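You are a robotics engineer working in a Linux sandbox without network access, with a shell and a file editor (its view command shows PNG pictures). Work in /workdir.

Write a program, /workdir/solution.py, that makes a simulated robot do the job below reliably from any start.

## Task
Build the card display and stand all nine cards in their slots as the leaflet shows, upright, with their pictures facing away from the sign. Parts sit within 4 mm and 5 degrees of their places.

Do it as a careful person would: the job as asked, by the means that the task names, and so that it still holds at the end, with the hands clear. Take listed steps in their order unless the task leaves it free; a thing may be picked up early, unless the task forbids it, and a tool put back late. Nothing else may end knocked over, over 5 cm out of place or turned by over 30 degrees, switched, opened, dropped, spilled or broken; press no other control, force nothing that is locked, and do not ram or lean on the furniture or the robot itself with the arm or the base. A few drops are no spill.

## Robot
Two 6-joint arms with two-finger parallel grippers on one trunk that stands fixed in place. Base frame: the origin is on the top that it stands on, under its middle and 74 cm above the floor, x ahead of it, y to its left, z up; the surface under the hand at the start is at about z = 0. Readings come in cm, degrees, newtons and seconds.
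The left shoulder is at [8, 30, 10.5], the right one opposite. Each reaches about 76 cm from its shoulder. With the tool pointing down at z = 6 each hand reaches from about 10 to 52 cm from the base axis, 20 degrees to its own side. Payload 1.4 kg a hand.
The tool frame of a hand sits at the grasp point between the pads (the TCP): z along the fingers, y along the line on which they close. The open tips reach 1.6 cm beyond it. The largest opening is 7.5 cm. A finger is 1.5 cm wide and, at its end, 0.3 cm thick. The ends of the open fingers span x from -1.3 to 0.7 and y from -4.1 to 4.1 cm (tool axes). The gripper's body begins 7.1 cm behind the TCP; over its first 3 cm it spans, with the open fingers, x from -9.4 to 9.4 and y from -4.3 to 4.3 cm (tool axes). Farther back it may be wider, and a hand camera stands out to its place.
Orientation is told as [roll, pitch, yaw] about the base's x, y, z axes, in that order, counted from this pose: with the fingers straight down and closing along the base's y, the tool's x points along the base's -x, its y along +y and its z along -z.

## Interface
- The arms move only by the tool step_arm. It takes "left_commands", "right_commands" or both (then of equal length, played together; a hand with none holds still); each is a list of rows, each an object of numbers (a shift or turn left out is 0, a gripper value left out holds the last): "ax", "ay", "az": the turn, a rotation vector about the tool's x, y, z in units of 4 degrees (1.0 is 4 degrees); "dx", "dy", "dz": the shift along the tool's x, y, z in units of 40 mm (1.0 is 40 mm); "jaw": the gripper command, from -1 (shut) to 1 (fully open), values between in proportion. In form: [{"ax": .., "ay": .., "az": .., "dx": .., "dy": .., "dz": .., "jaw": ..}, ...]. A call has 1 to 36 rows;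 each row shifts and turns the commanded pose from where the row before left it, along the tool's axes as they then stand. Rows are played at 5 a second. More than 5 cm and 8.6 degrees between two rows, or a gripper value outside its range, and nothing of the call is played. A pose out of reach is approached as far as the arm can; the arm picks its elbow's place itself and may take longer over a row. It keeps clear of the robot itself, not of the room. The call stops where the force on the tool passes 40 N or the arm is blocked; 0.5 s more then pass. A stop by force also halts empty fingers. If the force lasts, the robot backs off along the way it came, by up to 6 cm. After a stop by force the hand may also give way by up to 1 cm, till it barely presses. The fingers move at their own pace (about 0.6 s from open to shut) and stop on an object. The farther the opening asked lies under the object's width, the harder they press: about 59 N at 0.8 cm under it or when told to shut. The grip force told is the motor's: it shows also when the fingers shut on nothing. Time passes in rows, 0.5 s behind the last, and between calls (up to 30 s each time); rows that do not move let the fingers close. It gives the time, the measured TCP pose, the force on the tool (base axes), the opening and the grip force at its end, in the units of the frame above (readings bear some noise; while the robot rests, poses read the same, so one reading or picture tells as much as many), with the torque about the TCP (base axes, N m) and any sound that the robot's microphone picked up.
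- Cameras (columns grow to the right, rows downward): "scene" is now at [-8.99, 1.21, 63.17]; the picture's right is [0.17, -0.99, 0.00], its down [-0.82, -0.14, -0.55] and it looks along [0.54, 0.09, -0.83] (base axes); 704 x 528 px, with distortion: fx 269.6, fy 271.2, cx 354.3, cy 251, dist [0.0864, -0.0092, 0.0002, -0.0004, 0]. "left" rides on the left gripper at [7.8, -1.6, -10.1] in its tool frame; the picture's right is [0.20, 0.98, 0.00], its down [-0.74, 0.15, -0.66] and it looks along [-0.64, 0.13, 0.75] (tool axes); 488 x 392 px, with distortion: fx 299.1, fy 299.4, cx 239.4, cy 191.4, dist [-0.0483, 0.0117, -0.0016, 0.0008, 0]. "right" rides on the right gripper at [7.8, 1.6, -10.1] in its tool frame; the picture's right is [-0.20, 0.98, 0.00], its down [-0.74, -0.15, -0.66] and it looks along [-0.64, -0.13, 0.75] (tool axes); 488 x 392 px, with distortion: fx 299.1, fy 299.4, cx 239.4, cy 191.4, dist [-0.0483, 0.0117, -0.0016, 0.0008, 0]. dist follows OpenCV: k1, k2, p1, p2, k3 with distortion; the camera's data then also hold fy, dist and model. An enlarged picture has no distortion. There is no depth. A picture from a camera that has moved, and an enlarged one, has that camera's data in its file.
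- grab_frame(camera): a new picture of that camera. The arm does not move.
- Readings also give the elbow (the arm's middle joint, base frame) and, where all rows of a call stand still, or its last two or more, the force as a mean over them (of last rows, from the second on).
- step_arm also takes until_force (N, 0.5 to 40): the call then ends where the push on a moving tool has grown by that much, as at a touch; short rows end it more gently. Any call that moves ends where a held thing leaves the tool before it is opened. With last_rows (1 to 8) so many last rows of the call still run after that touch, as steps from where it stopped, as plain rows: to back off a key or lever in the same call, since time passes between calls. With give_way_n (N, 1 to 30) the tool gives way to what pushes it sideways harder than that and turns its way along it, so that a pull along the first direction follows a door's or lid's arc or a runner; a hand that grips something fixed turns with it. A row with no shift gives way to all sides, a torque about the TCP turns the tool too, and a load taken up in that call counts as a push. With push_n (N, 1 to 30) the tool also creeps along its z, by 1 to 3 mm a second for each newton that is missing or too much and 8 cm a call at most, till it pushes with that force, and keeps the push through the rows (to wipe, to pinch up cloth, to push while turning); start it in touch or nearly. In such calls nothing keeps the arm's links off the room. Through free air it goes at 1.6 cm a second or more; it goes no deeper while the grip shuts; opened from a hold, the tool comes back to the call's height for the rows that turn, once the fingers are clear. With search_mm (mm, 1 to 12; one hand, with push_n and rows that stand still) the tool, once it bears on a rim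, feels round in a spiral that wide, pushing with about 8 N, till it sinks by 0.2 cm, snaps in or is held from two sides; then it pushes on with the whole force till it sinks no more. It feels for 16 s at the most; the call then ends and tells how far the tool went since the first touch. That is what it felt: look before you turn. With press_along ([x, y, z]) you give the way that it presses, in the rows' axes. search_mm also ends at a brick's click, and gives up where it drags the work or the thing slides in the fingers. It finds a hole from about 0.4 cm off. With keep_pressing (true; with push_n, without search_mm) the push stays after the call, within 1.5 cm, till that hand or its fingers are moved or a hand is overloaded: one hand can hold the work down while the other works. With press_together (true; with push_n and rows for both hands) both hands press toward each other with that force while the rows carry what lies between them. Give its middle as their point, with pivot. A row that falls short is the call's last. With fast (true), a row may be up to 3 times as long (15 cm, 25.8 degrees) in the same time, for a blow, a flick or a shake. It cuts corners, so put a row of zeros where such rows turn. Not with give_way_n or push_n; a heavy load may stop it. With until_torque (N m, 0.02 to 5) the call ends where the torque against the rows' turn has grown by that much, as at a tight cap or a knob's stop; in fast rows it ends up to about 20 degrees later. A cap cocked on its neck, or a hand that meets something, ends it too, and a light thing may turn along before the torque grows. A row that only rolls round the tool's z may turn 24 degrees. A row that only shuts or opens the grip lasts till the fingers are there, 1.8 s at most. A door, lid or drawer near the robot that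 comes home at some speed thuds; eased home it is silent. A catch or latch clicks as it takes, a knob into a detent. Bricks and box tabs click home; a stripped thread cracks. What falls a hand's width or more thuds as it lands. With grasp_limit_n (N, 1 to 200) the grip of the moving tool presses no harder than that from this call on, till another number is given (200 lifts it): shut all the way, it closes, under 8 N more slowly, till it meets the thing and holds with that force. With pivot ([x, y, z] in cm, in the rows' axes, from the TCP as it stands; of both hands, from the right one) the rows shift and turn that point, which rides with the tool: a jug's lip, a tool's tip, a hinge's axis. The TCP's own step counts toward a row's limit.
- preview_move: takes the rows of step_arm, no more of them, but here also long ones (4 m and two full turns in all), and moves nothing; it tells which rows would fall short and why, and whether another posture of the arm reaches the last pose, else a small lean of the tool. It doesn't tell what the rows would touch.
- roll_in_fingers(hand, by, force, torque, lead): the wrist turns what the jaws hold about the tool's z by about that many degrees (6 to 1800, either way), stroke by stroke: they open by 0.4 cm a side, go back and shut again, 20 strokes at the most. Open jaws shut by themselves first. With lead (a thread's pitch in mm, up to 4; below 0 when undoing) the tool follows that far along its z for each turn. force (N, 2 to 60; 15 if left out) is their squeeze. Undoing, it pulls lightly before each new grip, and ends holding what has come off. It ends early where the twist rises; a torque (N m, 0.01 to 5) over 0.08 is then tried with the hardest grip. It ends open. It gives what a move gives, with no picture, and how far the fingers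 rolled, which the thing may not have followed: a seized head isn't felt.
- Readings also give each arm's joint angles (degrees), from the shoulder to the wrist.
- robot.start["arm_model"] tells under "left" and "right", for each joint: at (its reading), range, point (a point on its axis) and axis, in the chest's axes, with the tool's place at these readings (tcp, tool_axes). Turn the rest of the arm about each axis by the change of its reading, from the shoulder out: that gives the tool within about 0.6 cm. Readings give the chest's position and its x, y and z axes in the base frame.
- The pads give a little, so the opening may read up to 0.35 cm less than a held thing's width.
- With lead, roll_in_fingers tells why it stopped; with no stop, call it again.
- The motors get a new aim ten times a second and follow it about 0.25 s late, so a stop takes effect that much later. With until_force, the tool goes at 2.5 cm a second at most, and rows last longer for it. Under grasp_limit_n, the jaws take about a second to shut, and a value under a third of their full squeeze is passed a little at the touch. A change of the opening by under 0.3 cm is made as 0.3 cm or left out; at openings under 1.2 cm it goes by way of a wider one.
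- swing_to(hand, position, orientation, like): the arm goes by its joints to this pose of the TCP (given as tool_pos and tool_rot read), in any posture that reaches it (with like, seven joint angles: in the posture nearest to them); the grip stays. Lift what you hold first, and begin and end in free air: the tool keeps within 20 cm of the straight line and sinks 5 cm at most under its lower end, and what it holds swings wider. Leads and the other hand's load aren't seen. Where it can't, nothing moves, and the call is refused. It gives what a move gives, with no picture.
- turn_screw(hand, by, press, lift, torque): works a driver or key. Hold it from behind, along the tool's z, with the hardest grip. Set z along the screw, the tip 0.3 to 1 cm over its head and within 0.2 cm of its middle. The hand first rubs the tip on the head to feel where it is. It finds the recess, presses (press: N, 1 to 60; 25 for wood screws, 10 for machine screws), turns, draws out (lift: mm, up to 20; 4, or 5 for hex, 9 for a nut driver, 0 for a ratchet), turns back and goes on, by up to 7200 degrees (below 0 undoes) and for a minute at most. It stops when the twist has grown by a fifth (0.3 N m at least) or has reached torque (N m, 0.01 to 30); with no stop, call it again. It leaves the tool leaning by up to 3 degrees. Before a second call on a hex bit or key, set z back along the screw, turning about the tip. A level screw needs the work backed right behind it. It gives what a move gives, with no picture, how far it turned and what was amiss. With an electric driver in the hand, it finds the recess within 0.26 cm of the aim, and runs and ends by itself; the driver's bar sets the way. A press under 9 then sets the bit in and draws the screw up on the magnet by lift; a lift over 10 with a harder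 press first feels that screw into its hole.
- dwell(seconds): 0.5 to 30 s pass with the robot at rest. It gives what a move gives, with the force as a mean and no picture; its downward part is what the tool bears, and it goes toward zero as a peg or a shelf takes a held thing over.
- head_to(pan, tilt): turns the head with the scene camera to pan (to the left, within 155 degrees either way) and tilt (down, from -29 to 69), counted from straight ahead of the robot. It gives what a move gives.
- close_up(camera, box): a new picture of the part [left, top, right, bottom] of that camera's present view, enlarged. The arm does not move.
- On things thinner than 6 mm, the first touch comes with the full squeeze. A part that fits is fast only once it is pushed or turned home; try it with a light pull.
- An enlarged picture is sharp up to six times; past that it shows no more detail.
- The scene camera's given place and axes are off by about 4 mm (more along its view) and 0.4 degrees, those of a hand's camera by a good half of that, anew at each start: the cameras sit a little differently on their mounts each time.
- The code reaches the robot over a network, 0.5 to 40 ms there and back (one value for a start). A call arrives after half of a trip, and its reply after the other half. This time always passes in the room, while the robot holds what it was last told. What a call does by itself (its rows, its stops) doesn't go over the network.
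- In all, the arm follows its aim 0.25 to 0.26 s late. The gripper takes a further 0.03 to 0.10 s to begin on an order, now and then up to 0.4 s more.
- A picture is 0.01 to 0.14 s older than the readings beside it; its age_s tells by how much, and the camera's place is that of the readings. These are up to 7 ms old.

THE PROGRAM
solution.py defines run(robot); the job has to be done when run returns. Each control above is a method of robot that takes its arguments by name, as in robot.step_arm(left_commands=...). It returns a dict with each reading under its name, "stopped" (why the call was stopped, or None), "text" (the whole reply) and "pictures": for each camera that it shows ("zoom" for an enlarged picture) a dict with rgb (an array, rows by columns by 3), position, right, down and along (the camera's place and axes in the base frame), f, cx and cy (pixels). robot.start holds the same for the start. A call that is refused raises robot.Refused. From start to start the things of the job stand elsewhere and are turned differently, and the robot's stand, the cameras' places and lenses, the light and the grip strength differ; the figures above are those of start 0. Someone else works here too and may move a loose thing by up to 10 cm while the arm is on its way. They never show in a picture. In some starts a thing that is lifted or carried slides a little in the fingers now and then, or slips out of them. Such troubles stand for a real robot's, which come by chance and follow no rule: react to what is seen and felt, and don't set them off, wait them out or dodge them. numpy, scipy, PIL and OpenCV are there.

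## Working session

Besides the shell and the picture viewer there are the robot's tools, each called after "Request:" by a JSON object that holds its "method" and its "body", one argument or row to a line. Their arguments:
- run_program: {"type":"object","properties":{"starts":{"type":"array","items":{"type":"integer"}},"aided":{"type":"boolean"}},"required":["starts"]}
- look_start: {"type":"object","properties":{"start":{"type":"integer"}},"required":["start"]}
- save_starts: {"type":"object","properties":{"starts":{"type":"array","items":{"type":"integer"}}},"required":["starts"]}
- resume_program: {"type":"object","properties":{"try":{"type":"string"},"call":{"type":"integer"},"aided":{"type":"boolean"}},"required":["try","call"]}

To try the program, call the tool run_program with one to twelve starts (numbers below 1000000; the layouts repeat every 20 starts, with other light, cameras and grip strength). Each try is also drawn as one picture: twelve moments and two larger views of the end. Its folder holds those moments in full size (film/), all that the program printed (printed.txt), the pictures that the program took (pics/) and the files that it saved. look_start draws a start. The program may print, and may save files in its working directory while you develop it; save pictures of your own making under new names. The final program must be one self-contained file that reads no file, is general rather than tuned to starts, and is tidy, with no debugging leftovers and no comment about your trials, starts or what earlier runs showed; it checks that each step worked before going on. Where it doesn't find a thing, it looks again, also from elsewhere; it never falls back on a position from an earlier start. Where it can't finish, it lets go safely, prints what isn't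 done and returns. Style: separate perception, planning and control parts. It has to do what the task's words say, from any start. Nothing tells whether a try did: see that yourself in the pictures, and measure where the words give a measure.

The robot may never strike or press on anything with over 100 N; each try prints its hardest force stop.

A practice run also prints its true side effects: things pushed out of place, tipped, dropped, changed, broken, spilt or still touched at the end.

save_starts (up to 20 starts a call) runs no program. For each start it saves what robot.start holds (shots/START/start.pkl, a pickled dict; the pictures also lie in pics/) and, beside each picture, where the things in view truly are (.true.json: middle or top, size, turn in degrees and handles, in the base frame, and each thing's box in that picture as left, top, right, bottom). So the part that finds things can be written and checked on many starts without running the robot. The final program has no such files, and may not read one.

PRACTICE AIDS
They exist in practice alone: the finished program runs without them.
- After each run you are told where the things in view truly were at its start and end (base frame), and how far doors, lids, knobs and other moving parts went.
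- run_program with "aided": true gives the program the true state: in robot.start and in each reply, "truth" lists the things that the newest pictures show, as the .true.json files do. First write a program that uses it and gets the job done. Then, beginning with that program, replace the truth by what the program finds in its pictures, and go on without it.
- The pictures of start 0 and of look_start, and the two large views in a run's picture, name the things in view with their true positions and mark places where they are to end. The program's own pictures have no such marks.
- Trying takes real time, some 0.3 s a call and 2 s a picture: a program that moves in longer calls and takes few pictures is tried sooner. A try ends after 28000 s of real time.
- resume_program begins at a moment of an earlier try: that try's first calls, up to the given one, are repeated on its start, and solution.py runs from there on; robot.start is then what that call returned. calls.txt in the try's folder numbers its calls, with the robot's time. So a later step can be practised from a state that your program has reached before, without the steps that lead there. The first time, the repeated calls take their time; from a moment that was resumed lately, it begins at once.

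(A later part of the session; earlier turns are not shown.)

Request:
{"method": "run_program", "body": {
  "starts": [61,63,64,65,66,69,70,71,72,73,74,75]
}}

```text
start 61: the program ran to its end; ended at 2419 s after 1293 calls; force stops 0; side effects: none; picture: runs/048_start61/film.png
truly, at the start (base frame, cm): display base middle [43.4, -8.4, 2.5], turned 133.0 degrees; stepped side middle [22.6, 22.3, 6.2], turned 135.0 degrees; sign post middle [10.3, 9.4, 10.5], turned 135.0 degrees; stepped side middle [19.7, 25.1, 6.2], turned 135.0 degrees; sign post middle [10.5, 15.6, 10.5], turned 135.0 degrees; display sign middle [61.3, -20.8, 2.8], turned -138.0 degrees; card shelf middle [74.3, -35.0, 1.3], turned -138.0 degrees; red tree card middle [24.7, 15.1, 5.0], turned 135.0 degrees; blue star card middle [29.1, 7.0, 5.0], turned 135.0 degrees; yellow bauble card middle [17.1, 7.5, 5.0], turned 135.0 degrees; card shelf middle [69.8, -30.1, 1.3], turned -138.0 degrees; green heart card middle [36.7, 14.6, 5.0], turned 135.0 degrees; pink snowman card middle [28.6, 18.9, 5.0], turned 135.0 degrees; purple wreath card middle [32.9, 10.8, 5.0], turned 135.0 degrees; card shelf middle [65.4, -25.2, 1.3], turned -138.0 degrees; orange gift card middle [25.2, 3.2, 5.0], turned 135.0 degrees
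truly, at the end (base frame, cm): display base middle [40.3, -14.2, 2.5], turned 54.0 degrees; stepped side middle [48.7, -5.5, 6.3], turned 54.0 degrees; sign post middle [39.1, -2.9, 12.2], turned 37.0 degrees; stepped side middle [34.6, -25.0, 6.3], turned 54.0 degrees; sign post middle [29.1, -16.7, 12.2], turned 86.0 degrees; display sign middle [34.1, -9.8, 21.9], turned 54.0 degrees; card shelf middle [38.1, -12.6, 10.8], turned -126.0 degrees; red tree card middle [41.1, -23.8, 8.7], turned 54.0 degrees; blue star card middle [45.4, -18.0, 8.7], turned 54.0 degrees; yellow bauble card middle [49.5, -11.9, 8.7], turned 54.0 degrees; card shelf middle [41.7, -15.3, 7.8], turned -126.0 degrees; green heart card middle [37.5, -21.1, 11.7], turned 54.0 degrees; pink snowman card middle [41.8, -15.3, 11.7], turned 54.0 degrees; purple wreath card middle [46.0, -9.4, 11.7], turned 53.0 degrees; card shelf middle [45.3, -17.9, 4.8], turned -126.0 degrees; orange gift card middle [33.8, -18.5, 14.7], turned 54.0 degrees
undone 0 []

start 63: the program ran to its end; ended at 2093 s after 1111 calls; force stops 0; side effects: none; picture: runs/048_start63/film.png
truly, at the start (base frame, cm): display base middle [43.7, -9.5, 2.5], turned 136.0 degrees; stepped side middle [22.2, 22.7, 6.2], turned 141.0 degrees; sign post middle [11.3, 8.7, 10.5], turned 141.0 degrees; stepped side middle [19.1, 25.3, 6.2], turned 141.0 degrees; sign post middle [10.9, 14.9, 10.5], turned 141.0 degrees; display sign middle [59.2, -23.2, 2.8], turned -131.0 degrees; card shelf middle [73.7, -35.9, 1.3], turned -131.0 degrees; red tree card middle [25.1, 15.9, 5.0], turned 141.0 degrees; blue star card middle [30.2, 8.2, 5.0], turned 141.0 degrees; yellow bauble card middle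 [18.3, 7.5, 5.0], turned 141.0 degrees; card shelf middle [68.7, -31.6, 1.3], turned -131.0 degrees; green heart card middle [37.1, 16.6, 5.0], turned 141.0 degrees; pink snowman card middle [28.5, 20.1, 5.0], turned 141.0 degrees; purple wreath card middle [33.7, 12.4, 5.0], turned 141.0 degrees; card shelf middle [63.7, -27.2, 1.3], turned -131.0 degrees; orange gift card middle [26.8, 4.0, 5.0], turned 141.0 degrees
truly, at the end (base frame, cm): display base middle [40.8, -15.9, 2.5], turned 53.0 degrees; stepped side middle [49.5, -7.4, 6.3], turned 53.0 degrees; sign post middle [39.9, -4.5, 12.2], turned 36.0 degrees; stepped side middle [34.9, -26.5, 6.3], turned 53.0 degrees; sign post middle [29.6, -18.0, 12.2], turned 22.0 degrees; display sign middle [34.8, -11.3, 21.9], turned 52.0 degrees; card shelf middle [38.7, -14.2, 10.8], turned -127.0 degrees; red tree card middle [41.5, -25.4, 8.7], turned 53.0 degrees; blue star card middle [45.9, -19.7, 8.7], turned 53.0 degrees; yellow bauble card middle [50.3, -13.8, 8.7], turned 53.0 degrees; card shelf middle [42.3, -17.0, 7.8], turned -127.0 degrees; green heart card middle [37.9, -22.7, 11.7], turned 53.0 degrees; pink snowman card middle [42.3, -16.9, 11.7], turned 53.0 degrees; purple wreath card middle [46.8, -11.1, 11.7], turned 53.0 degrees; card shelf middle [45.9, -19.7, 4.8], turned -127.0 degrees; orange gift card middle [34.4, -19.9, 14.7], turned 52.0 degrees
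undone 0 []

start 64: the program ran to its end; ended at 2138 s after 1119 calls; force stops 0; side effects: none; picture: runs/048_start64/film.png
truly, at the start (base frame, cm): display base middle [45.9, -8.6, 2.5], turned 25.0 degrees; stepped side middle [22.6, 22.3, 6.2], turned 135.0 degrees; sign post middle [10.3, 9.4, 10.5], turned 135.0 degrees; stepped side middle [19.7, 25.1, 6.2], turned 135.0 degrees; sign post middle [10.5, 15.6, 10.5], turned 135.0 degrees; display sign middle [60.7, -23.0, 2.8], turned -138.0 degrees; card shelf middle [73.5, -37.3, 1.3], turned -138.0 degrees; red tree card middle [24.7, 15.1, 5.0], turned 135.0 degrees; blue star card middle [29.1, 7.0, 5.0], turned 135.0 degrees; yellow bauble card middle [17.1, 7.5, 5.0], turned 135.0 degrees; card shelf middle [69.1, -32.3, 1.3], turned -138.0 degrees; green heart card middle [36.7, 14.6, 5.0], turned 135.0 degrees; pink snowman card middle [28.6, 18.9, 5.0], turned 135.0 degrees; purple wreath card middle [32.9, 10.8, 5.0], turned 135.0 degrees; card shelf middle [64.7, -27.4, 1.3], turned -138.0 degrees; orange gift card middle [25.2, 3.2, 5.0], turned 135.0 degrees
truly, at the end (base frame, cm): display base middle [41.4, -16.2, 2.5], turned 52.0 degrees; stepped side middle [50.3, -7.9, 6.3], turned 52.0 degrees; sign post middle [40.8, -4.9, 12.2], turned 37.0 degrees; stepped side middle [35.3, -26.7, 6.3], turned 52.0 degrees; sign post middle [30.2, -18.2, 12.2], turned -9.0 degrees; display sign middle [35.5, -11.5, 21.9], turned 52.0 degrees; card shelf middle [39.3, -14.5, 10.8], turned -129.0 degrees; red tree card middle [41.9, -25.8, 8.7], turned 52.0 degrees; blue star card middle [46.4, -20.0, 8.7], turned 52.0 degrees; yellow bauble card middle [51.0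, -14.3, 8.7], turned 52.0 degrees; card shelf middle [42.8, -17.3, 7.8], turned -128.0 degrees; green heart card middle [38.3, -23.0, 11.7], turned 52.0 degrees; pink snowman card middle [42.7, -17.4, 11.7], turned 51.0 degrees; purple wreath card middle [47.3, -11.6, 11.7], turned 52.0 degrees; card shelf middle [46.4, -20.1, 4.8], turned -128.0 degrees; orange gift card middle [34.9, -20.1, 14.7], turned 51.0 degrees
undone 0 []

start 65: the program ran to its end; ended at 1955 s after 1038 calls; force stops 0; side effects: none; picture: runs/048_start65/film.png
truly, at the start (base frame, cm): display base middle [43.1, -9.2, 2.5], turned 136.0 degrees; stepped side middle [22.6, 22.3, 6.2], turned 135.0 degrees; sign post middle [10.3, 9.4, 10.5], turned 135.0 degrees; stepped side middle [19.7, 25.1, 6.2], turned 135.0 degrees; sign post middle [10.5, 15.6, 10.5], turned 135.0 degrees; display sign middle [59.7, -22.3, 2.8], turned -138.0 degrees; card shelf middle [72.5, -36.6, 1.3], turned -138.0 degrees; red tree card middle [24.7, 15.1, 5.0], turned 135.0 degrees; blue star card middle [29.1, 7.0, 5.0], turned 135.0 degrees; yellow bauble card middle [17.1, 7.5, 5.0], turned 135.0 degrees; card shelf middle [68.1, -31.7, 1.3], turned -138.0 degrees; green heart card middle [36.7, 14.6, 5.0], turned 135.0 degrees; pink snowman card middle [28.6, 18.9, 5.0], turned 135.0 degrees; purple wreath card middle [32.9, 10.8, 5.0], turned 135.0 degrees; card shelf middle [63.7, -26.7, 1.3], turned -138.0 degrees; orange gift card middle [25.2, 3.2, 5.0], turned 135.0 degrees
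truly, at the end (base frame, cm): display base middle [41.0, -16.0, 2.5], turned 52.0 degrees; stepped side middle [34.8, -26.4, 6.3], turned 52.0 degrees; sign post middle [40.2, -4.6, 12.2], turned 31.0 degrees; stepped side middle [49.7, -7.6, 6.3], turned 52.0 degrees; sign post middle [29.7, -18.0, 12.2], turned 82.0 degrees; display sign middle [35.0, -11.3, 21.9], turned 52.0 degrees; card shelf middle [38.8, -14.2, 10.8], turned -128.0 degrees; red tree card middle [40.9, -25.2, 8.6], turned 52.0 degrees; blue star card middle [46.1, -20.0, 8.6], turned 52.0 degrees; yellow bauble card middle [50.3, -14.0, 8.7], turned 52.0 degrees; card shelf middle [42.3, -17.0, 7.8], turned -128.0 degrees; green heart card middle [37.8, -22.5, 11.7], turned 52.0 degrees; pink snowman card middle [42.3, -16.8, 11.7], turned 52.0 degrees; purple wreath card middle [46.9, -11.2, 11.7], turned 51.0 degrees; card shelf middle [45.7, -19.8, 4.8], turned -128.0 degrees; orange gift card middle [25.1, 3.8, 5.0], turned 136.0 degrees
>',name,'t=%.0f'%time.process_time()); r=f(self,*a,**k); b=self.bench
                                                  ~^^^^^^^^^^^^^
  File "solution.py", line 2935, in fill
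    raise Trouble(f"there is no way to bring the {place.name}")
<run_path>.Trouble: there is no way to bring the black card

undone 5 ['sign']

start 66: the program ran to its end; ended at 2167 s after 1116 calls; force stops 0; side effects: none; picture: runs/048_start66/film.png
truly, at the start (base frame, cm): display base middle [46.1, -7.5, 2.5], turned 125.0 degrees; stepped side middle [22.6, 22.3, 6.2], turned 135.0 degrees; sign post middle [10.3, 9.4, 10.5], turned 135.0 degrees; stepped side middle [19.7, 25.1, 6.2], turned 135.0 degrees; sign post middle [10.5, 15.6, 10.5], turned 135.0 degrees; display sign middle [62.5, -23.4, 2.8], turned -142.0 degrees; card shelf middle [74.4, -38.5, 1.3], turned -142.0 degrees; red tree card middle [24.7, 15.1, 5.0], turned 135.0 degrees; blue star card middle [29.1, 7.0, 5.0], turned 135.0 degrees; yellow bauble card middle [17.1, 7.5, 5.0], turned 135.0 degrees; card shelf middle [70.3, -33.3, 1.3], turned -142.0 degrees; green heart card middle [36.7, 14.6, 5.0], turned 135.0 degrees; pink snowman card middle [28.6, 18.9, 5.0], turned 135.0 degrees; purple wreath card middle [32.9, 10.8, 5.0], turned 135.0 degrees; card shelf middle [66.2, -28.1, 1.3], turned -142.0 degrees; orange gift card middle [25.2, 3.2, 5.0], turned 135.0 degrees
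truly, at the end (base frame, cm): display base middle [41.0, -16.2, 2.5], turned 52.0 degrees; stepped side middle [35.1, -26.8, 6.3], turned 52.0 degrees; sign post middle [40.1, -4.7, 12.2], turned 21.0 degrees; stepped side middle [49.8, -7.8, 6.3], turned 52.0 degrees; sign post middle [29.6, -18.1, 12.2], turned 82.0 degrees; display sign middle [34.6, -11.2, 21.9], turned 52.0 degrees; card shelf middle [38.9, -14.4, 10.8], turned -128.0 degrees; red tree card middle [41.5, -25.8, 8.7], turned 52.0 degrees; blue star card middle [45.9, -20.1, 8.7], turned 52.0 degrees; yellow bauble card middle [50.4, -14.3, 8.7], turned 52.0 degrees; card shelf middle [42.4, -17.3, 7.8], turned -128.0 degrees; green heart card middle [38.0, -23.0, 11.7], turned 52.0 degrees; pink snowman card middle [42.5, -17.2, 11.7], turned 52.0 degrees; purple wreath card middle [47.0, -11.5, 11.7], turned 52.0 degrees; card shelf middle [45.9, -20.0, 4.8], turned -128.0 degrees; orange gift card middle [34.5, -20.1, 14.7], turned 52.0 degrees
undone 0 []

start 69: the program ran to its end; ended at 2227 s after 1189 calls; force stops 0; side effects: none; picture: runs/048_start69/film.png
truly, at the start (base frame, cm): display base middle [46.9, -6.6, 2.5], turned 58.0 degrees; stepped side middle [23.1, 22.0, 6.2], turned 138.0 degrees; sign post middle [11.5, 8.5, 10.5], turned 138.0 degrees; stepped side middle [20.2, 24.7, 6.2], turned 138.0 degrees; sign post middle [11.5, 14.7, 10.5], turned 138.0 degrees; display sign middle [62.1, -22.3, 2.8], turned -143.0 degrees; card shelf middle [73.7, -37.6, 1.3], turned -143.0 degrees; red tree card middle [25.7, 14.9, 5.0], turned 138.0 degrees; blue star card middle [30.4, 7.0, 5.0], turned 138.0 degrees; yellow bauble card middle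 [18.4, 6.9, 5.0], turned 138.0 degrees; card shelf middle [69.7, -32.3, 1.3], turned -143.0 degrees; green heart card middle [37.6, 15.1, 5.0], turned 138.0 degrees; pink snowman card middle [29.3, 19.0, 5.0], turned 138.0 degrees; purple wreath card middle [34.0, 11.1, 5.0], turned 138.0 degrees; card shelf middle [65.7, -27.1, 1.3], turned -143.0 degrees; orange gift card middle [26.8, 3.0, 5.0], turned 138.0 degrees
truly, at the end (base frame, cm): display base middle [40.9, -16.1, 2.5], turned 51.0 degrees; stepped side middle [34.8, -26.6, 6.3], turned 51.0 degrees; sign post middle [40.2, -4.7, 12.2], turned 36.0 degrees; stepped side middle [49.7, -7.7, 6.3], turned 51.0 degrees; sign post middle [29.6, -18.0, 12.2], turned 19.0 degrees; display sign middle [34.9, -11.4, 21.9], turned 51.0 degrees; card shelf middle [38.7, -14.3, 10.8], turned -129.0 degrees; red tree card middle [41.4, -25.6, 8.7], turned 52.0 degrees; blue star card middle [45.7, -19.9, 8.7], turned 52.0 degrees; yellow bauble card middle [50.2, -14.2, 8.7], turned 52.0 degrees; card shelf middle [42.2, -17.1, 7.8], turned -129.0 degrees; green heart card middle [37.7, -22.8, 11.7], turned 52.0 degrees; pink snowman card middle [42.4, -17.2, 11.7], turned 51.0 degrees; purple wreath card middle [46.9, -11.4, 11.7], turned 51.0 degrees; card shelf middle [45.8, -20.0, 4.8], turned -128.0 degrees; orange gift card middle [34.1, -19.8, 14.7], turned 51.0 degrees
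undone 0 []

start 70: the program ran to its end; ended at 2111 s after 1060 calls; force stops 0; side effects: none; picture: runs/048_start70/film.png
truly, at the start (base frame, cm): display base middle [42.6, -9.6, 2.5], turned 130.0 degrees; stepped side middle [22.6, 22.3, 6.2], turned 135.0 degrees; sign post middle [10.3, 9.4, 10.5], turned 135.0 degrees; stepped side middle [19.7, 25.1, 6.2], turned 135.0 degrees; sign post middle [10.5, 15.6, 10.5], turned 135.0 degrees; display sign middle [61.5, -22.4, 2.8], turned -142.0 degrees; card shelf middle [73.4, -37.5, 1.3], turned -142.0 degrees; red tree card middle [24.7, 15.1, 5.0], turned 135.0 degrees; blue star card middle [29.1, 7.0, 5.0], turned 135.0 degrees; yellow bauble card middle [17.1, 7.5, 5.0], turned 135.0 degrees; card shelf middle [69.3, -32.3, 1.3], turned -142.0 degrees; green heart card middle [36.7, 14.6, 5.0], turned 135.0 degrees; pink snowman card middle [28.6, 18.9, 5.0], turned 135.0 degrees; purple wreath card middle [32.9, 10.8, 5.0], turned 135.0 degrees; card shelf middle [65.2, -27.1, 1.3], turned -142.0 degrees; orange gift card middle [25.2, 3.2, 5.0], turned 135.0 degrees
truly, at the end (base frame, cm): display base middle [40.4, -15.4, 2.5], turned 54.0 degrees; stepped side middle [34.8, -26.2, 6.3], turned 54.0 degrees; sign post middle [39.2, -4.0, 12.2], turned 37.0 degrees; stepped side middle [48.8, -6.7, 6.3], turned 54.0 degrees; sign post middle [29.2, -17.9, 12.2], turned -6.0 degrees; display sign middle [34.2, -10.9, 21.9], turned 54.0 degrees; card shelf middle [38.2, -13.8, 10.8], turned -126.0 degrees; red tree card middle [41.2, -25.1, 8.7], turned 54.0 degrees; blue star card middle [45.4, -19.1, 8.7], turned 54.0 degrees; yellow bauble card middle [49.7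, -13.2, 8.7], turned 54.0 degrees; card shelf middle [41.9, -16.4, 7.8], turned -126.0 degrees; green heart card middle [37.7, -22.2, 11.7], turned 54.0 degrees; pink snowman card middle [41.9, -16.3, 11.7], turned 54.0 degrees; purple wreath card middle [46.2, -10.4, 11.7], turned 54.0 degrees; card shelf middle [45.5, -19.1, 4.8], turned -126.0 degrees; orange gift card middle [33.9, -19.7, 14.7], turned 54.0 degrees
undone 0 []

start 71: the program ran to its end; ended at 2095 s after 1076 calls; force stops 0; side effects: none; picture: runs/048_start71/film.png
truly, at the start (base frame, cm): display base middle [42.0, -9.8, 2.5], turned 132.0 degrees; stepped side middle [22.6, 22.3, 6.2], turned 135.0 degrees; sign post middle [10.3, 9.4, 10.5], turned 135.0 degrees; stepped side middle [19.7, 25.1, 6.2], turned 135.0 degrees; sign post middle [10.5, 15.6, 10.5], turned 135.0 degrees; display sign middle [60.1, -22.4, 2.8], turned -132.0 degrees; card shelf middle [74.4, -35.2, 1.3], turned -132.0 degrees; red tree card middle [24.7, 15.1, 5.0], turned 135.0 degrees; blue star card middle [29.1, 7.0, 5.0], turned 135.0 degrees; yellow bauble card middle [17.1, 7.5, 5.0], turned 135.0 degrees; card shelf middle [69.5, -30.8, 1.3], turned -132.0 degrees; green heart card middle [36.7, 14.6, 5.0], turned 135.0 degrees; pink snowman card middle [28.6, 18.9, 5.0], turned 135.0 degrees; purple wreath card middle [32.9, 10.8, 5.0], turned 135.0 degrees; card shelf middle [64.6, -26.4, 1.3], turned -132.0 degrees; orange gift card middle [25.2, 3.2, 5.0], turned 135.0 degrees
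truly, at the end (base frame, cm): display base middle [40.5, -15.9, 2.5], turned 53.0 degrees; stepped side middle [34.7, -26.5, 6.3], turned 53.0 degrees; sign post middle [39.6, -4.5, 12.2], turned 95.0 degrees; stepped side middle [49.2, -7.4, 6.3], turned 53.0 degrees; sign post middle [29.3, -18.1, 12.2], turned 82.0 degrees; display sign middle [34.4, -11.3, 21.9], turned 53.0 degrees; card shelf middle [38.3, -14.2, 10.8], turned -127.0 degrees; red tree card middle [41.2, -25.4, 8.7], turned 53.0 degrees; blue star card middle [45.6, -19.6, 8.7], turned 53.0 degrees; yellow bauble card middle [49.9, -13.8, 8.7], turned 53.0 degrees; card shelf middle [42.0, -16.9, 7.8], turned -127.0 degrees; green heart card middle [37.7, -22.6, 11.7], turned 53.0 degrees; pink snowman card middle [42.1, -16.8, 11.7], turned 53.0 degrees; purple wreath card middle [46.4, -11.2, 11.7], turned 53.0 degrees; card shelf middle [45.6, -19.6, 4.8], turned -127.0 degrees; orange gift card middle [33.7, -19.9, 14.7], turned 53.0 degrees
undone 0 []

start 72: the program ran to its end; ended at 685 s after 336 calls; force stops 0; side effects: none; picture: runs/048_start72/film.png
truly, at the start (base frame, cm): display base middle [46.7, -8.4, 2.5], turned 138.0 degrees; stepped side middle [23.1, 22.0, 6.2], turned 137.0 degrees; sign post middle [11.2, 8.7, 10.5], turned 137.0 degrees; stepped side middle [20.1, 24.8, 6.2], turned 137.0 degrees; sign post middle [11.3, 15.0, 10.5], turned 137.0 degrees; display sign middle [62.1, -22.9, 2.8], turned -136.0 degrees; card shelf middle [75.5, -36.7, 1.3], turned -136.0 degrees; red tree card middle [25.5, 15.0, 5.0], turned 137.0 degrees; blue star card middle [30.1, 7.0, 5.0], turned 137.0 degrees; yellow bauble card middle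 [18.1, 7.1, 5.0], turned 137.0 degrees; card shelf middle [70.9, -32.0, 1.3], turned -136.0 degrees; green heart card middle [37.5, 14.9, 5.0], turned 137.0 degrees; pink snowman card middle [29.2, 18.9, 5.0], turned 137.0 degrees; purple wreath card middle [33.8, 10.9, 5.0], turned 137.0 degrees; card shelf middle [66.3, -27.2, 1.3], turned -136.0 degrees; orange gift card middle [26.4, 3.0, 5.0], turned 137.0 degrees
truly, at the end (base frame, cm): display base middle [39.6, -13.4, 2.5], turned 56.0 degrees; stepped side middle [47.8, -4.5, 6.3], turned 56.0 degrees; sign post middle [11.2, 8.7, 10.5], turned 137.0 degrees; stepped side middle [34.2, -24.3, 6.3], turned 56.0 degrees; sign post middle [11.3, 15.0, 10.5], turned 137.0 degrees; display sign middle [62.1, -22.9, 2.8], turned -136.0 degrees; card shelf middle [75.5, -36.7, 1.3], turned -136.0 degrees; red tree card middle [25.5, 15.0, 5.0], turned 137.0 degrees; blue star card middle [30.1, 7.0, 5.0], turned 137.0 degrees; yellow bauble card middle [18.1, 7.1, 5.0], turned 137.0 degrees; card shelf middle [44.7, -16.9, 4.8], turned -124.0 degrees; green heart card middle [37.5, 14.9, 5.0], turned 137.0 degrees; pink snowman card middle [29.2, 18.9, 5.0], turned 137.0 degrees; purple wreath card middle [33.8, 10.9, 5.0], turned 137.0 degrees; card shelf middle [65.4, -26.1, 1.3], turned -145.0 degrees; orange gift card middle [26.4, 3.0, 5.0], turned 137.0 degrees
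,name,'t=%.0f'%time.process_time()); r=f(self,*a,**k); b=self.bench
                                                  ~^^^^^^^^^^^^^
  File "solution.py", line 2935, in fill
    raise Trouble(f"there is no way to bring the {place.name}")
<run_path>.Trouble: there is no way to bring the middle shelf

undone 14 ['middle shelf']

start 73: the program ran to its end; ended at 2258 s after 1133 calls; force stops 0; side effects: none; picture: runs/048_start73/film.png
truly, at the start (base frame, cm): display base middle [46.1, -8.3, 2.5], turned -155.0 degrees; stepped side middle [24.2, 21.9, 6.2], turned 134.0 degrees; sign post middle [11.7, 9.2, 10.5], turned 134.0 degrees; stepped side middle [21.4, 24.7, 6.2], turned 134.0 degrees; sign post middle [12.1, 15.4, 10.5], turned 134.0 degrees; display sign middle [62.2, -22.3, 2.8], turned -140.0 degrees; card shelf middle [74.7, -36.9, 1.3], turned -140.0 degrees; red tree card middle [26.3, 14.7, 5.0], turned 134.0 degrees; blue star card middle [30.5, 6.5, 5.0], turned 134.0 degrees; yellow bauble card middle [18.5, 7.2, 5.0], turned 134.0 degrees; card shelf middle [70.4, -31.9, 1.3], turned -140.0 degrees; green heart card middle [38.2, 14.0, 5.0], turned 134.0 degrees; pink snowman card middle [30.2, 18.4, 5.0], turned 134.0 degrees; purple wreath card middle [34.3, 10.2, 5.0], turned 134.0 degrees; card shelf middle [66.1, -26.9, 1.3], turned -140.0 degrees; orange gift card middle [26.6, 2.7, 5.0], turned 134.0 degrees
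truly, at the end (base frame, cm): display base middle [39.7, -14.4, 2.5], turned 59.0 degrees; stepped side middle [35.1, -25.6, 6.3], turned 59.0 degrees; sign post middle [37.5, -3.2, 12.2], turned 43.0 degrees; stepped side middle [47.4, -5.0, 6.3], turned 59.0 degrees; sign post middle [28.8, -17.8, 12.2], turned 0.0 degrees; display sign middle [33.2, -10.5, 21.9], turned 59.0 degrees; card shelf middle [37.4, -13.0, 10.8], turned -121.0 degrees; red tree card middle [41.4, -24.0, 8.7], turned 59.0 degrees; blue star card middle [45.2, -17.6, 8.7], turned 60.0 degrees; yellow bauble card middle [48.9, -11.4, 8.7], turned 59.0 degrees; card shelf middle [41.3, -15.4, 7.8], turned -121.0 degrees; green heart card middle [37.5, -21.7, 11.7], turned 60.0 degrees; pink snowman card middle [41.3, -15.3, 11.7], turned 59.0 degrees; purple wreath card middle [45.0, -9.2, 11.7], turned 59.0 degrees; card shelf middle [45.1, -17.6, 4.8], turned -121.0 degrees; orange gift card middle [33.7, -19.2, 14.7], turned 59.0 degrees
undone 0 []

start 74: the program ran to its end; ended at 2333 s after 1237 calls; force stops 0; side effects: none; picture: runs/048_start74/film.png
truly, at the start (base frame, cm): display base middle [44.6, -7.1, 2.5], turned 138.0 degrees; stepped side middle [22.6, 22.3, 6.2], turned 135.0 degrees; sign post middle [10.3, 9.4, 10.5], turned 135.0 degrees; stepped side middle [19.7, 25.1, 6.2], turned 135.0 degrees; sign post middle [10.5, 15.6, 10.5], turned 135.0 degrees; display sign middle [60.8, -21.4, 2.8], turned -135.0 degrees; card shelf middle [74.5, -35.0, 1.3], turned -135.0 degrees; red tree card middle [24.7, 15.1, 5.0], turned 135.0 degrees; blue star card middle [29.1, 7.0, 5.0], turned 135.0 degrees; yellow bauble card middle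 [17.1, 7.5, 5.0], turned 135.0 degrees; card shelf middle [69.8, -30.3, 1.3], turned -135.0 degrees; green heart card middle [36.7, 14.6, 5.0], turned 135.0 degrees; pink snowman card middle [28.6, 18.9, 5.0], turned 135.0 degrees; purple wreath card middle [32.9, 10.8, 5.0], turned 135.0 degrees; card shelf middle [65.1, -25.7, 1.3], turned -135.0 degrees; orange gift card middle [25.2, 3.2, 5.0], turned 135.0 degrees
truly, at the end (base frame, cm): display base middle [40.8, -16.0, 2.5], turned 52.0 degrees; stepped side middle [34.8, -26.5, 6.3], turned 52.0 degrees; sign post middle [39.9, -4.6, 12.2], turned 40.0 degrees; stepped side middle [49.5, -7.5, 6.3], turned 52.0 degrees; sign post middle [29.6, -18.0, 12.2], turned 83.0 degrees; display sign middle [34.7, -11.3, 21.9], turned 52.0 degrees; card shelf middle [38.6, -14.2, 10.8], turned -127.0 degrees; red tree card middle [41.2, -25.6, 8.7], turned 52.0 degrees; blue star card middle [45.7, -19.8, 8.7], turned 52.0 degrees; yellow bauble card middle [50.1, -13.9, 8.7], turned 52.0 degrees; card shelf middle [42.2, -17.0, 7.8], turned -127.0 degrees; green heart card middle [37.8, -22.8, 11.7], turned 53.0 degrees; pink snowman card middle [42.3, -17.0, 11.7], turned 53.0 degrees; purple wreath card middle [46.8, -11.1, 11.7], turned 52.0 degrees; card shelf middle [45.7, -19.8, 4.8], turned -128.0 degrees; orange gift card middle [34.0, -20.0, 14.7], turned 53.0 degrees
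undone 0 []

start 75: the program ran to its end; ended at 2173 s after 1108 calls; force stops 0; side effects: none; picture: runs/048_start75/film.png
truly, at the start (base frame, cm): display base middle [43.2, -10.4, 2.5], turned 127.0 degrees; stepped side middle [22.6, 22.3, 6.2], turned 135.0 degrees; sign post middle [10.3, 9.4, 10.5], turned 135.0 degrees; stepped side middle [19.7, 25.1, 6.2], turned 135.0 degrees; sign post middle [10.5, 15.6, 10.5], turned 135.0 degrees; display sign middle [61.4, -24.2, 2.8], turned -137.0 degrees; card shelf middle [74.5, -38.2, 1.3], turned -137.0 degrees; red tree card middle [24.7, 15.1, 5.0], turned 135.0 degrees; blue star card middle [29.1, 7.0, 5.0], turned 135.0 degrees; yellow bauble card middle [17.1, 7.5, 5.0], turned 135.0 degrees; card shelf middle [70.0, -33.4, 1.3], turned -137.0 degrees; green heart card middle [36.7, 14.6, 5.0], turned 135.0 degrees; pink snowman card middle [28.6, 18.9, 5.0], turned 135.0 degrees; purple wreath card middle [32.9, 10.8, 5.0], turned 135.0 degrees; card shelf middle [65.5, -28.6, 1.3], turned -137.0 degrees; orange gift card middle [25.2, 3.2, 5.0], turned 135.0 degrees
truly, at the end (base frame, cm): display base middle [40.7, -15.9, 2.5], turned 53.0 degrees; stepped side middle [34.9, -26.5, 6.3], turned 53.0 degrees; sign post middle [39.8, -4.6, 12.2], turned 40.0 degrees; stepped side middle [49.3, -7.3, 6.3], turned 53.0 degrees; sign post middle [29.5, -18.1, 12.2], turned 82.0 degrees; display sign middle [34.6, -11.3, 21.9], turned 53.0 degrees; card shelf middle [38.5, -14.2, 10.8], turned -127.0 degrees; red tree card middle [41.4, -25.5, 8.7], turned 53.0 degrees; blue star card middle [45.8, -19.6, 8.7], turned 53.0 degrees; yellow bauble card middle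 [50.2, -13.9, 8.7], turned 53.0 degrees; card shelf middle [42.1, -16.9, 7.8], turned -127.0 degrees; green heart card middle [37.8, -22.7, 11.7], turned 53.0 degrees; pink snowman card middle [42.2, -16.9, 11.7], turned 53.0 degrees; purple wreath card middle [46.5, -11.1, 11.7], turned 53.0 degrees; card shelf middle [45.7, -19.6, 4.8], turned -127.0 degrees; orange gift card middle [34.0, -19.8, 14.7], turned 53.0 degrees
undone 0 []
```

```bash
cd /workdir; for s in 61 63 64 65 66 69 70 71 72 73 74 75; do echo "== $s"; grep -E "^leaflet|TROUBLE|!!|found|reseat" runs/048_start$s/log.txt | cut -c1-170 | head -14; done
```

```text
== 61
leaflet [ 54.94 -47.2  128.55] [ 55.46 -47.85 128.35] (np.float64(172.0), np.float64(0.8501383098773658), np.float64(68.82378929890692))
leaflet [ 55.48 -48.1  128.35] [ 55.04 -47.71 128.37] (np.float64(160.0), np.float64(0.860382902994752), np.float64(65.66126447916031))
TROUBLE Astray the side is not where it should be
TROUBLE Astray the side is not where it should be
TROUBLE Astray the side is not where it should be
TROUBLE Astray the side is not where it should be
TROUBLE Astray the post is not where it should be
== 63
leaflet [ 49.84 -46.15 143.19] [ 49.59 -46.16 143.15] (np.float64(163.0), np.float64(0.901435031115643), np.float64(73.58391007184981))
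leaflet [ 49.44 -46.37 143.15] [ 49.48 -46.27 143.2 ] (np.float64(173.0), np.float64(0.9518041197275151), np.float64(86.81211271286013))
TROUBLE Astray the base is not where it should be
TROUBLE Stopped the right arm was stopped: stopped in row 12 (right hand): the held thing left the tool; the commanded pose is now the measured one
found shelf [ 71.55 -34.36   0.27] [-0.   -0.02  1.  ] 0.0 was [ 72.48 -34.08   6.2 ] 0.929756078359892
== 64
leaflet [ 51.33 -49.79 140.17] [ 51.09 -49.8  139.5 ] (np.float64(171.0), np.float64(0.7032296984342107), np.float64(43.30227843225003))
leaflet [ 51.13 -50.29 140.03] [ 51.18 -50.09 139.79] (np.float64(170.0), np.float64(0.6910130203646772), np.float64(40.97221346199512))
== 65
leaflet [ 44.92 -43.79 141.88] [ 44.14 -43.96 141.  ] (np.float64(145.0), np.float64(0.8275862068965517), np.float64(54.75))
leaflet [ 44.17 -43.82 141.36] [ 44.42 -43.75 141.68] (np.float64(155.0), np.float64(0.6975992860332612), np.float64(38.37788933515548))
reseat sign ('right', array([0. , 0. , 2.2]), array([ 0.59,  0.  , -0.81]))
reseat sign ('right', array([0. , 0. , 2.2]), array([ 0.59,  0.  , -0.81]))
reseat sign ('right', array([0. , 0. , 2.2]), array([ 0.59,  0.  , -0.81]))
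reseat sign ('right', array([0. , 0. , 2.2]), array([ 0.59,  0.  , -0.81]))
reseat sign ('right', array([0. , 0. , 2.2]), array([ 0.59,  0.  , -0.81]))
TROUBLE Trouble there is no way to bring the black card
TROUBLE Trouble there is no way to bring the black card
TROUBLE Trouble there is no way to bring the black card
TROUBLE Trouble there is no way to bring the black card
TROUBLE Trouble there is no way to bring the black card
== 66
leaflet [ 53.72 -49.19 140.19] [ 53.8  -49.3  139.99] (np.float64(155.0), np.float64(0.7682523965835572), np.float64(49.329121470451355))
leaflet [ 53.7  -49.43 140.49] [ 53.7  -49.53 140.72] (np.float64(117.0), np.float64(0.8632478632478633), np.float64(48.35))
== 69
leaflet [ 47.74 -44.73 135.11] [ 47.86 -45.   134.59] (np.float64(124.0), np.float64(0.7809394357966319), np.float64(41.03649003878236))
leaflet [ 47.53 -45.29 134.59] [ 47.28 -44.72 134.96] (np.float64(165.0), np.float64(0.8242424242424242), np.float64(61.74999999999999))
!! fell short [ 76.89  33.8   41.25  68.88 108.02  25.67]
TROUBLE Trouble step_arm was refused: row 1 steps farther than a row can; nothing moved
!! fell short [-10.99  13.21 142.92 -72.87  30.62  97.4 ]
!! miss [ 9.57 -4.87  3.33  3.28 14.55 -2.36] [-10.99  13.21 142.92 -72.87  30.62  97.4 ] 4.463262303867388 5.048304599781504
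TROUBLE Stopped the left arm did not arrive
== 70
leaflet [ 50.32 -49.3  125.83] [ 49.91 -49.3  125.52] (np.float64(170.0), np.float64(0.9121296865098617), np.float64(78.56204670667648))
leaflet [ 49.88 -49.45 125.66] [ 49.88 -49.41 125.51] (np.float64(152.0), np.float64(0.8458837831490919), np.float64(60.17433503866196))
!! miss [-0.1   2.1  -0.28  0.39  0.25 -0.05] [-13.92  48.67  56.48  39.13  54.28 -41.03] 1.9703065797010606 2.198524445325367
TROUBLE Stopped the right arm did not arrive
== 71
leaflet [ 47.68 -50.81 124.93] [ 47.41 -50.73 124.61] (np.float64(157.0), np.float64(0.9331994432552605), np.float64(75.86231259107589))
leaflet [ 47.52 -50.74 125.03] [ 47.69 -50.81 125.1 ] (np.float64(140.0), np.float64(0.9729469925165176), np.float64(73.21257895231246))
== 72
leaflet [ 52.78 -48.56 122.03] [ 52.72 -48.61 121.81] (np.float64(78.0), np.float64(0.9844783300008529), np.float64(41.68930974006653))
TROUBLE Trouble things do not stay where they are
leaflet [ 53.56 -48.58 121.79] [ 53.69 -49.7  121.87] (np.float64(152.0), np.float64(0.7248558380984162), np.float64(41.77808739095927))
leaflet [ 53.28 -49.89 121.85] [ 52.99 -48.92 121.83] (np.float64(128.0), np.float64(0.7739557810709812), np.float64(41.46633997708559))
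TROUBLE Astray the shelf is not where it should be
leaflet stroke 214 [6.1 5.9 2.4 4.1 3.1 3.8 2.4 3.4 4.3 2.4 4.2 5.4] [-0.5   0.24 -0.83]
leaflet [ 50.68 -49.59 128.45] [ 50.59 -51.06 129.06] (np.float64(116.0), np.float64(0.8452328686313383), np.float64(45.84701276123524))
TROUBLE Trouble there is no way to bring the middle shelf
TROUBLE Trouble there is no way to bring the middle shelf
TROUBLE Trouble there is no way to bring the middle shelf
TROUBLE Trouble there is no way to bring the middle shelf
TROUBLE Trouble there is no way to bring the middle shelf
== 73
leaflet [ 54.45 -47.03 132.34] [ 54.24 -48.41 132.5 ] (np.float64(87.0), np.float64(0.8809398324496445), np.float64(37.49176542311907))
TROUBLE Trouble things do not stay where they are
leaflet [ 54.05 -46.94 132.7 ] [ 53.93 -47.07 132.54] (np.float64(147.0), np.float64(0.991598516499915), np.float64(79.61498192548751))
leaflet [ 53.74 -47.56 131.99] [ 53.78 -47.66 131.89] (np.float64(168.0), np.float64(0.832594885002999), np.float64(64.27594068050384))
== 74
leaflet [ 55.51 -49.49 138.9 ] [ 54.75 -49.7  138.15] (np.float64(105.0), np.float64(0.8380952380952381), np.float64(40.75))
leaflet [ 54.92 -49.85 138.56] [ 54.9  -49.79 138.44] (np.float64(142.0), np.float64(0.8694846013062437), np.float64(59.566813385486604))
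== 75
leaflet [ 51.81 -46.6  136.02] [ 51.29 -46.73 135.7 ] (np.float64(170.0), np.float64(0.9974526356248294), np.float64(93.06694805622101))
leaflet [ 51.23 -46.57 136.02] [ 51.32 -46.84 135.8 ] (np.float64(125.0), np.float64(0.768), np.float64(39.75))
```

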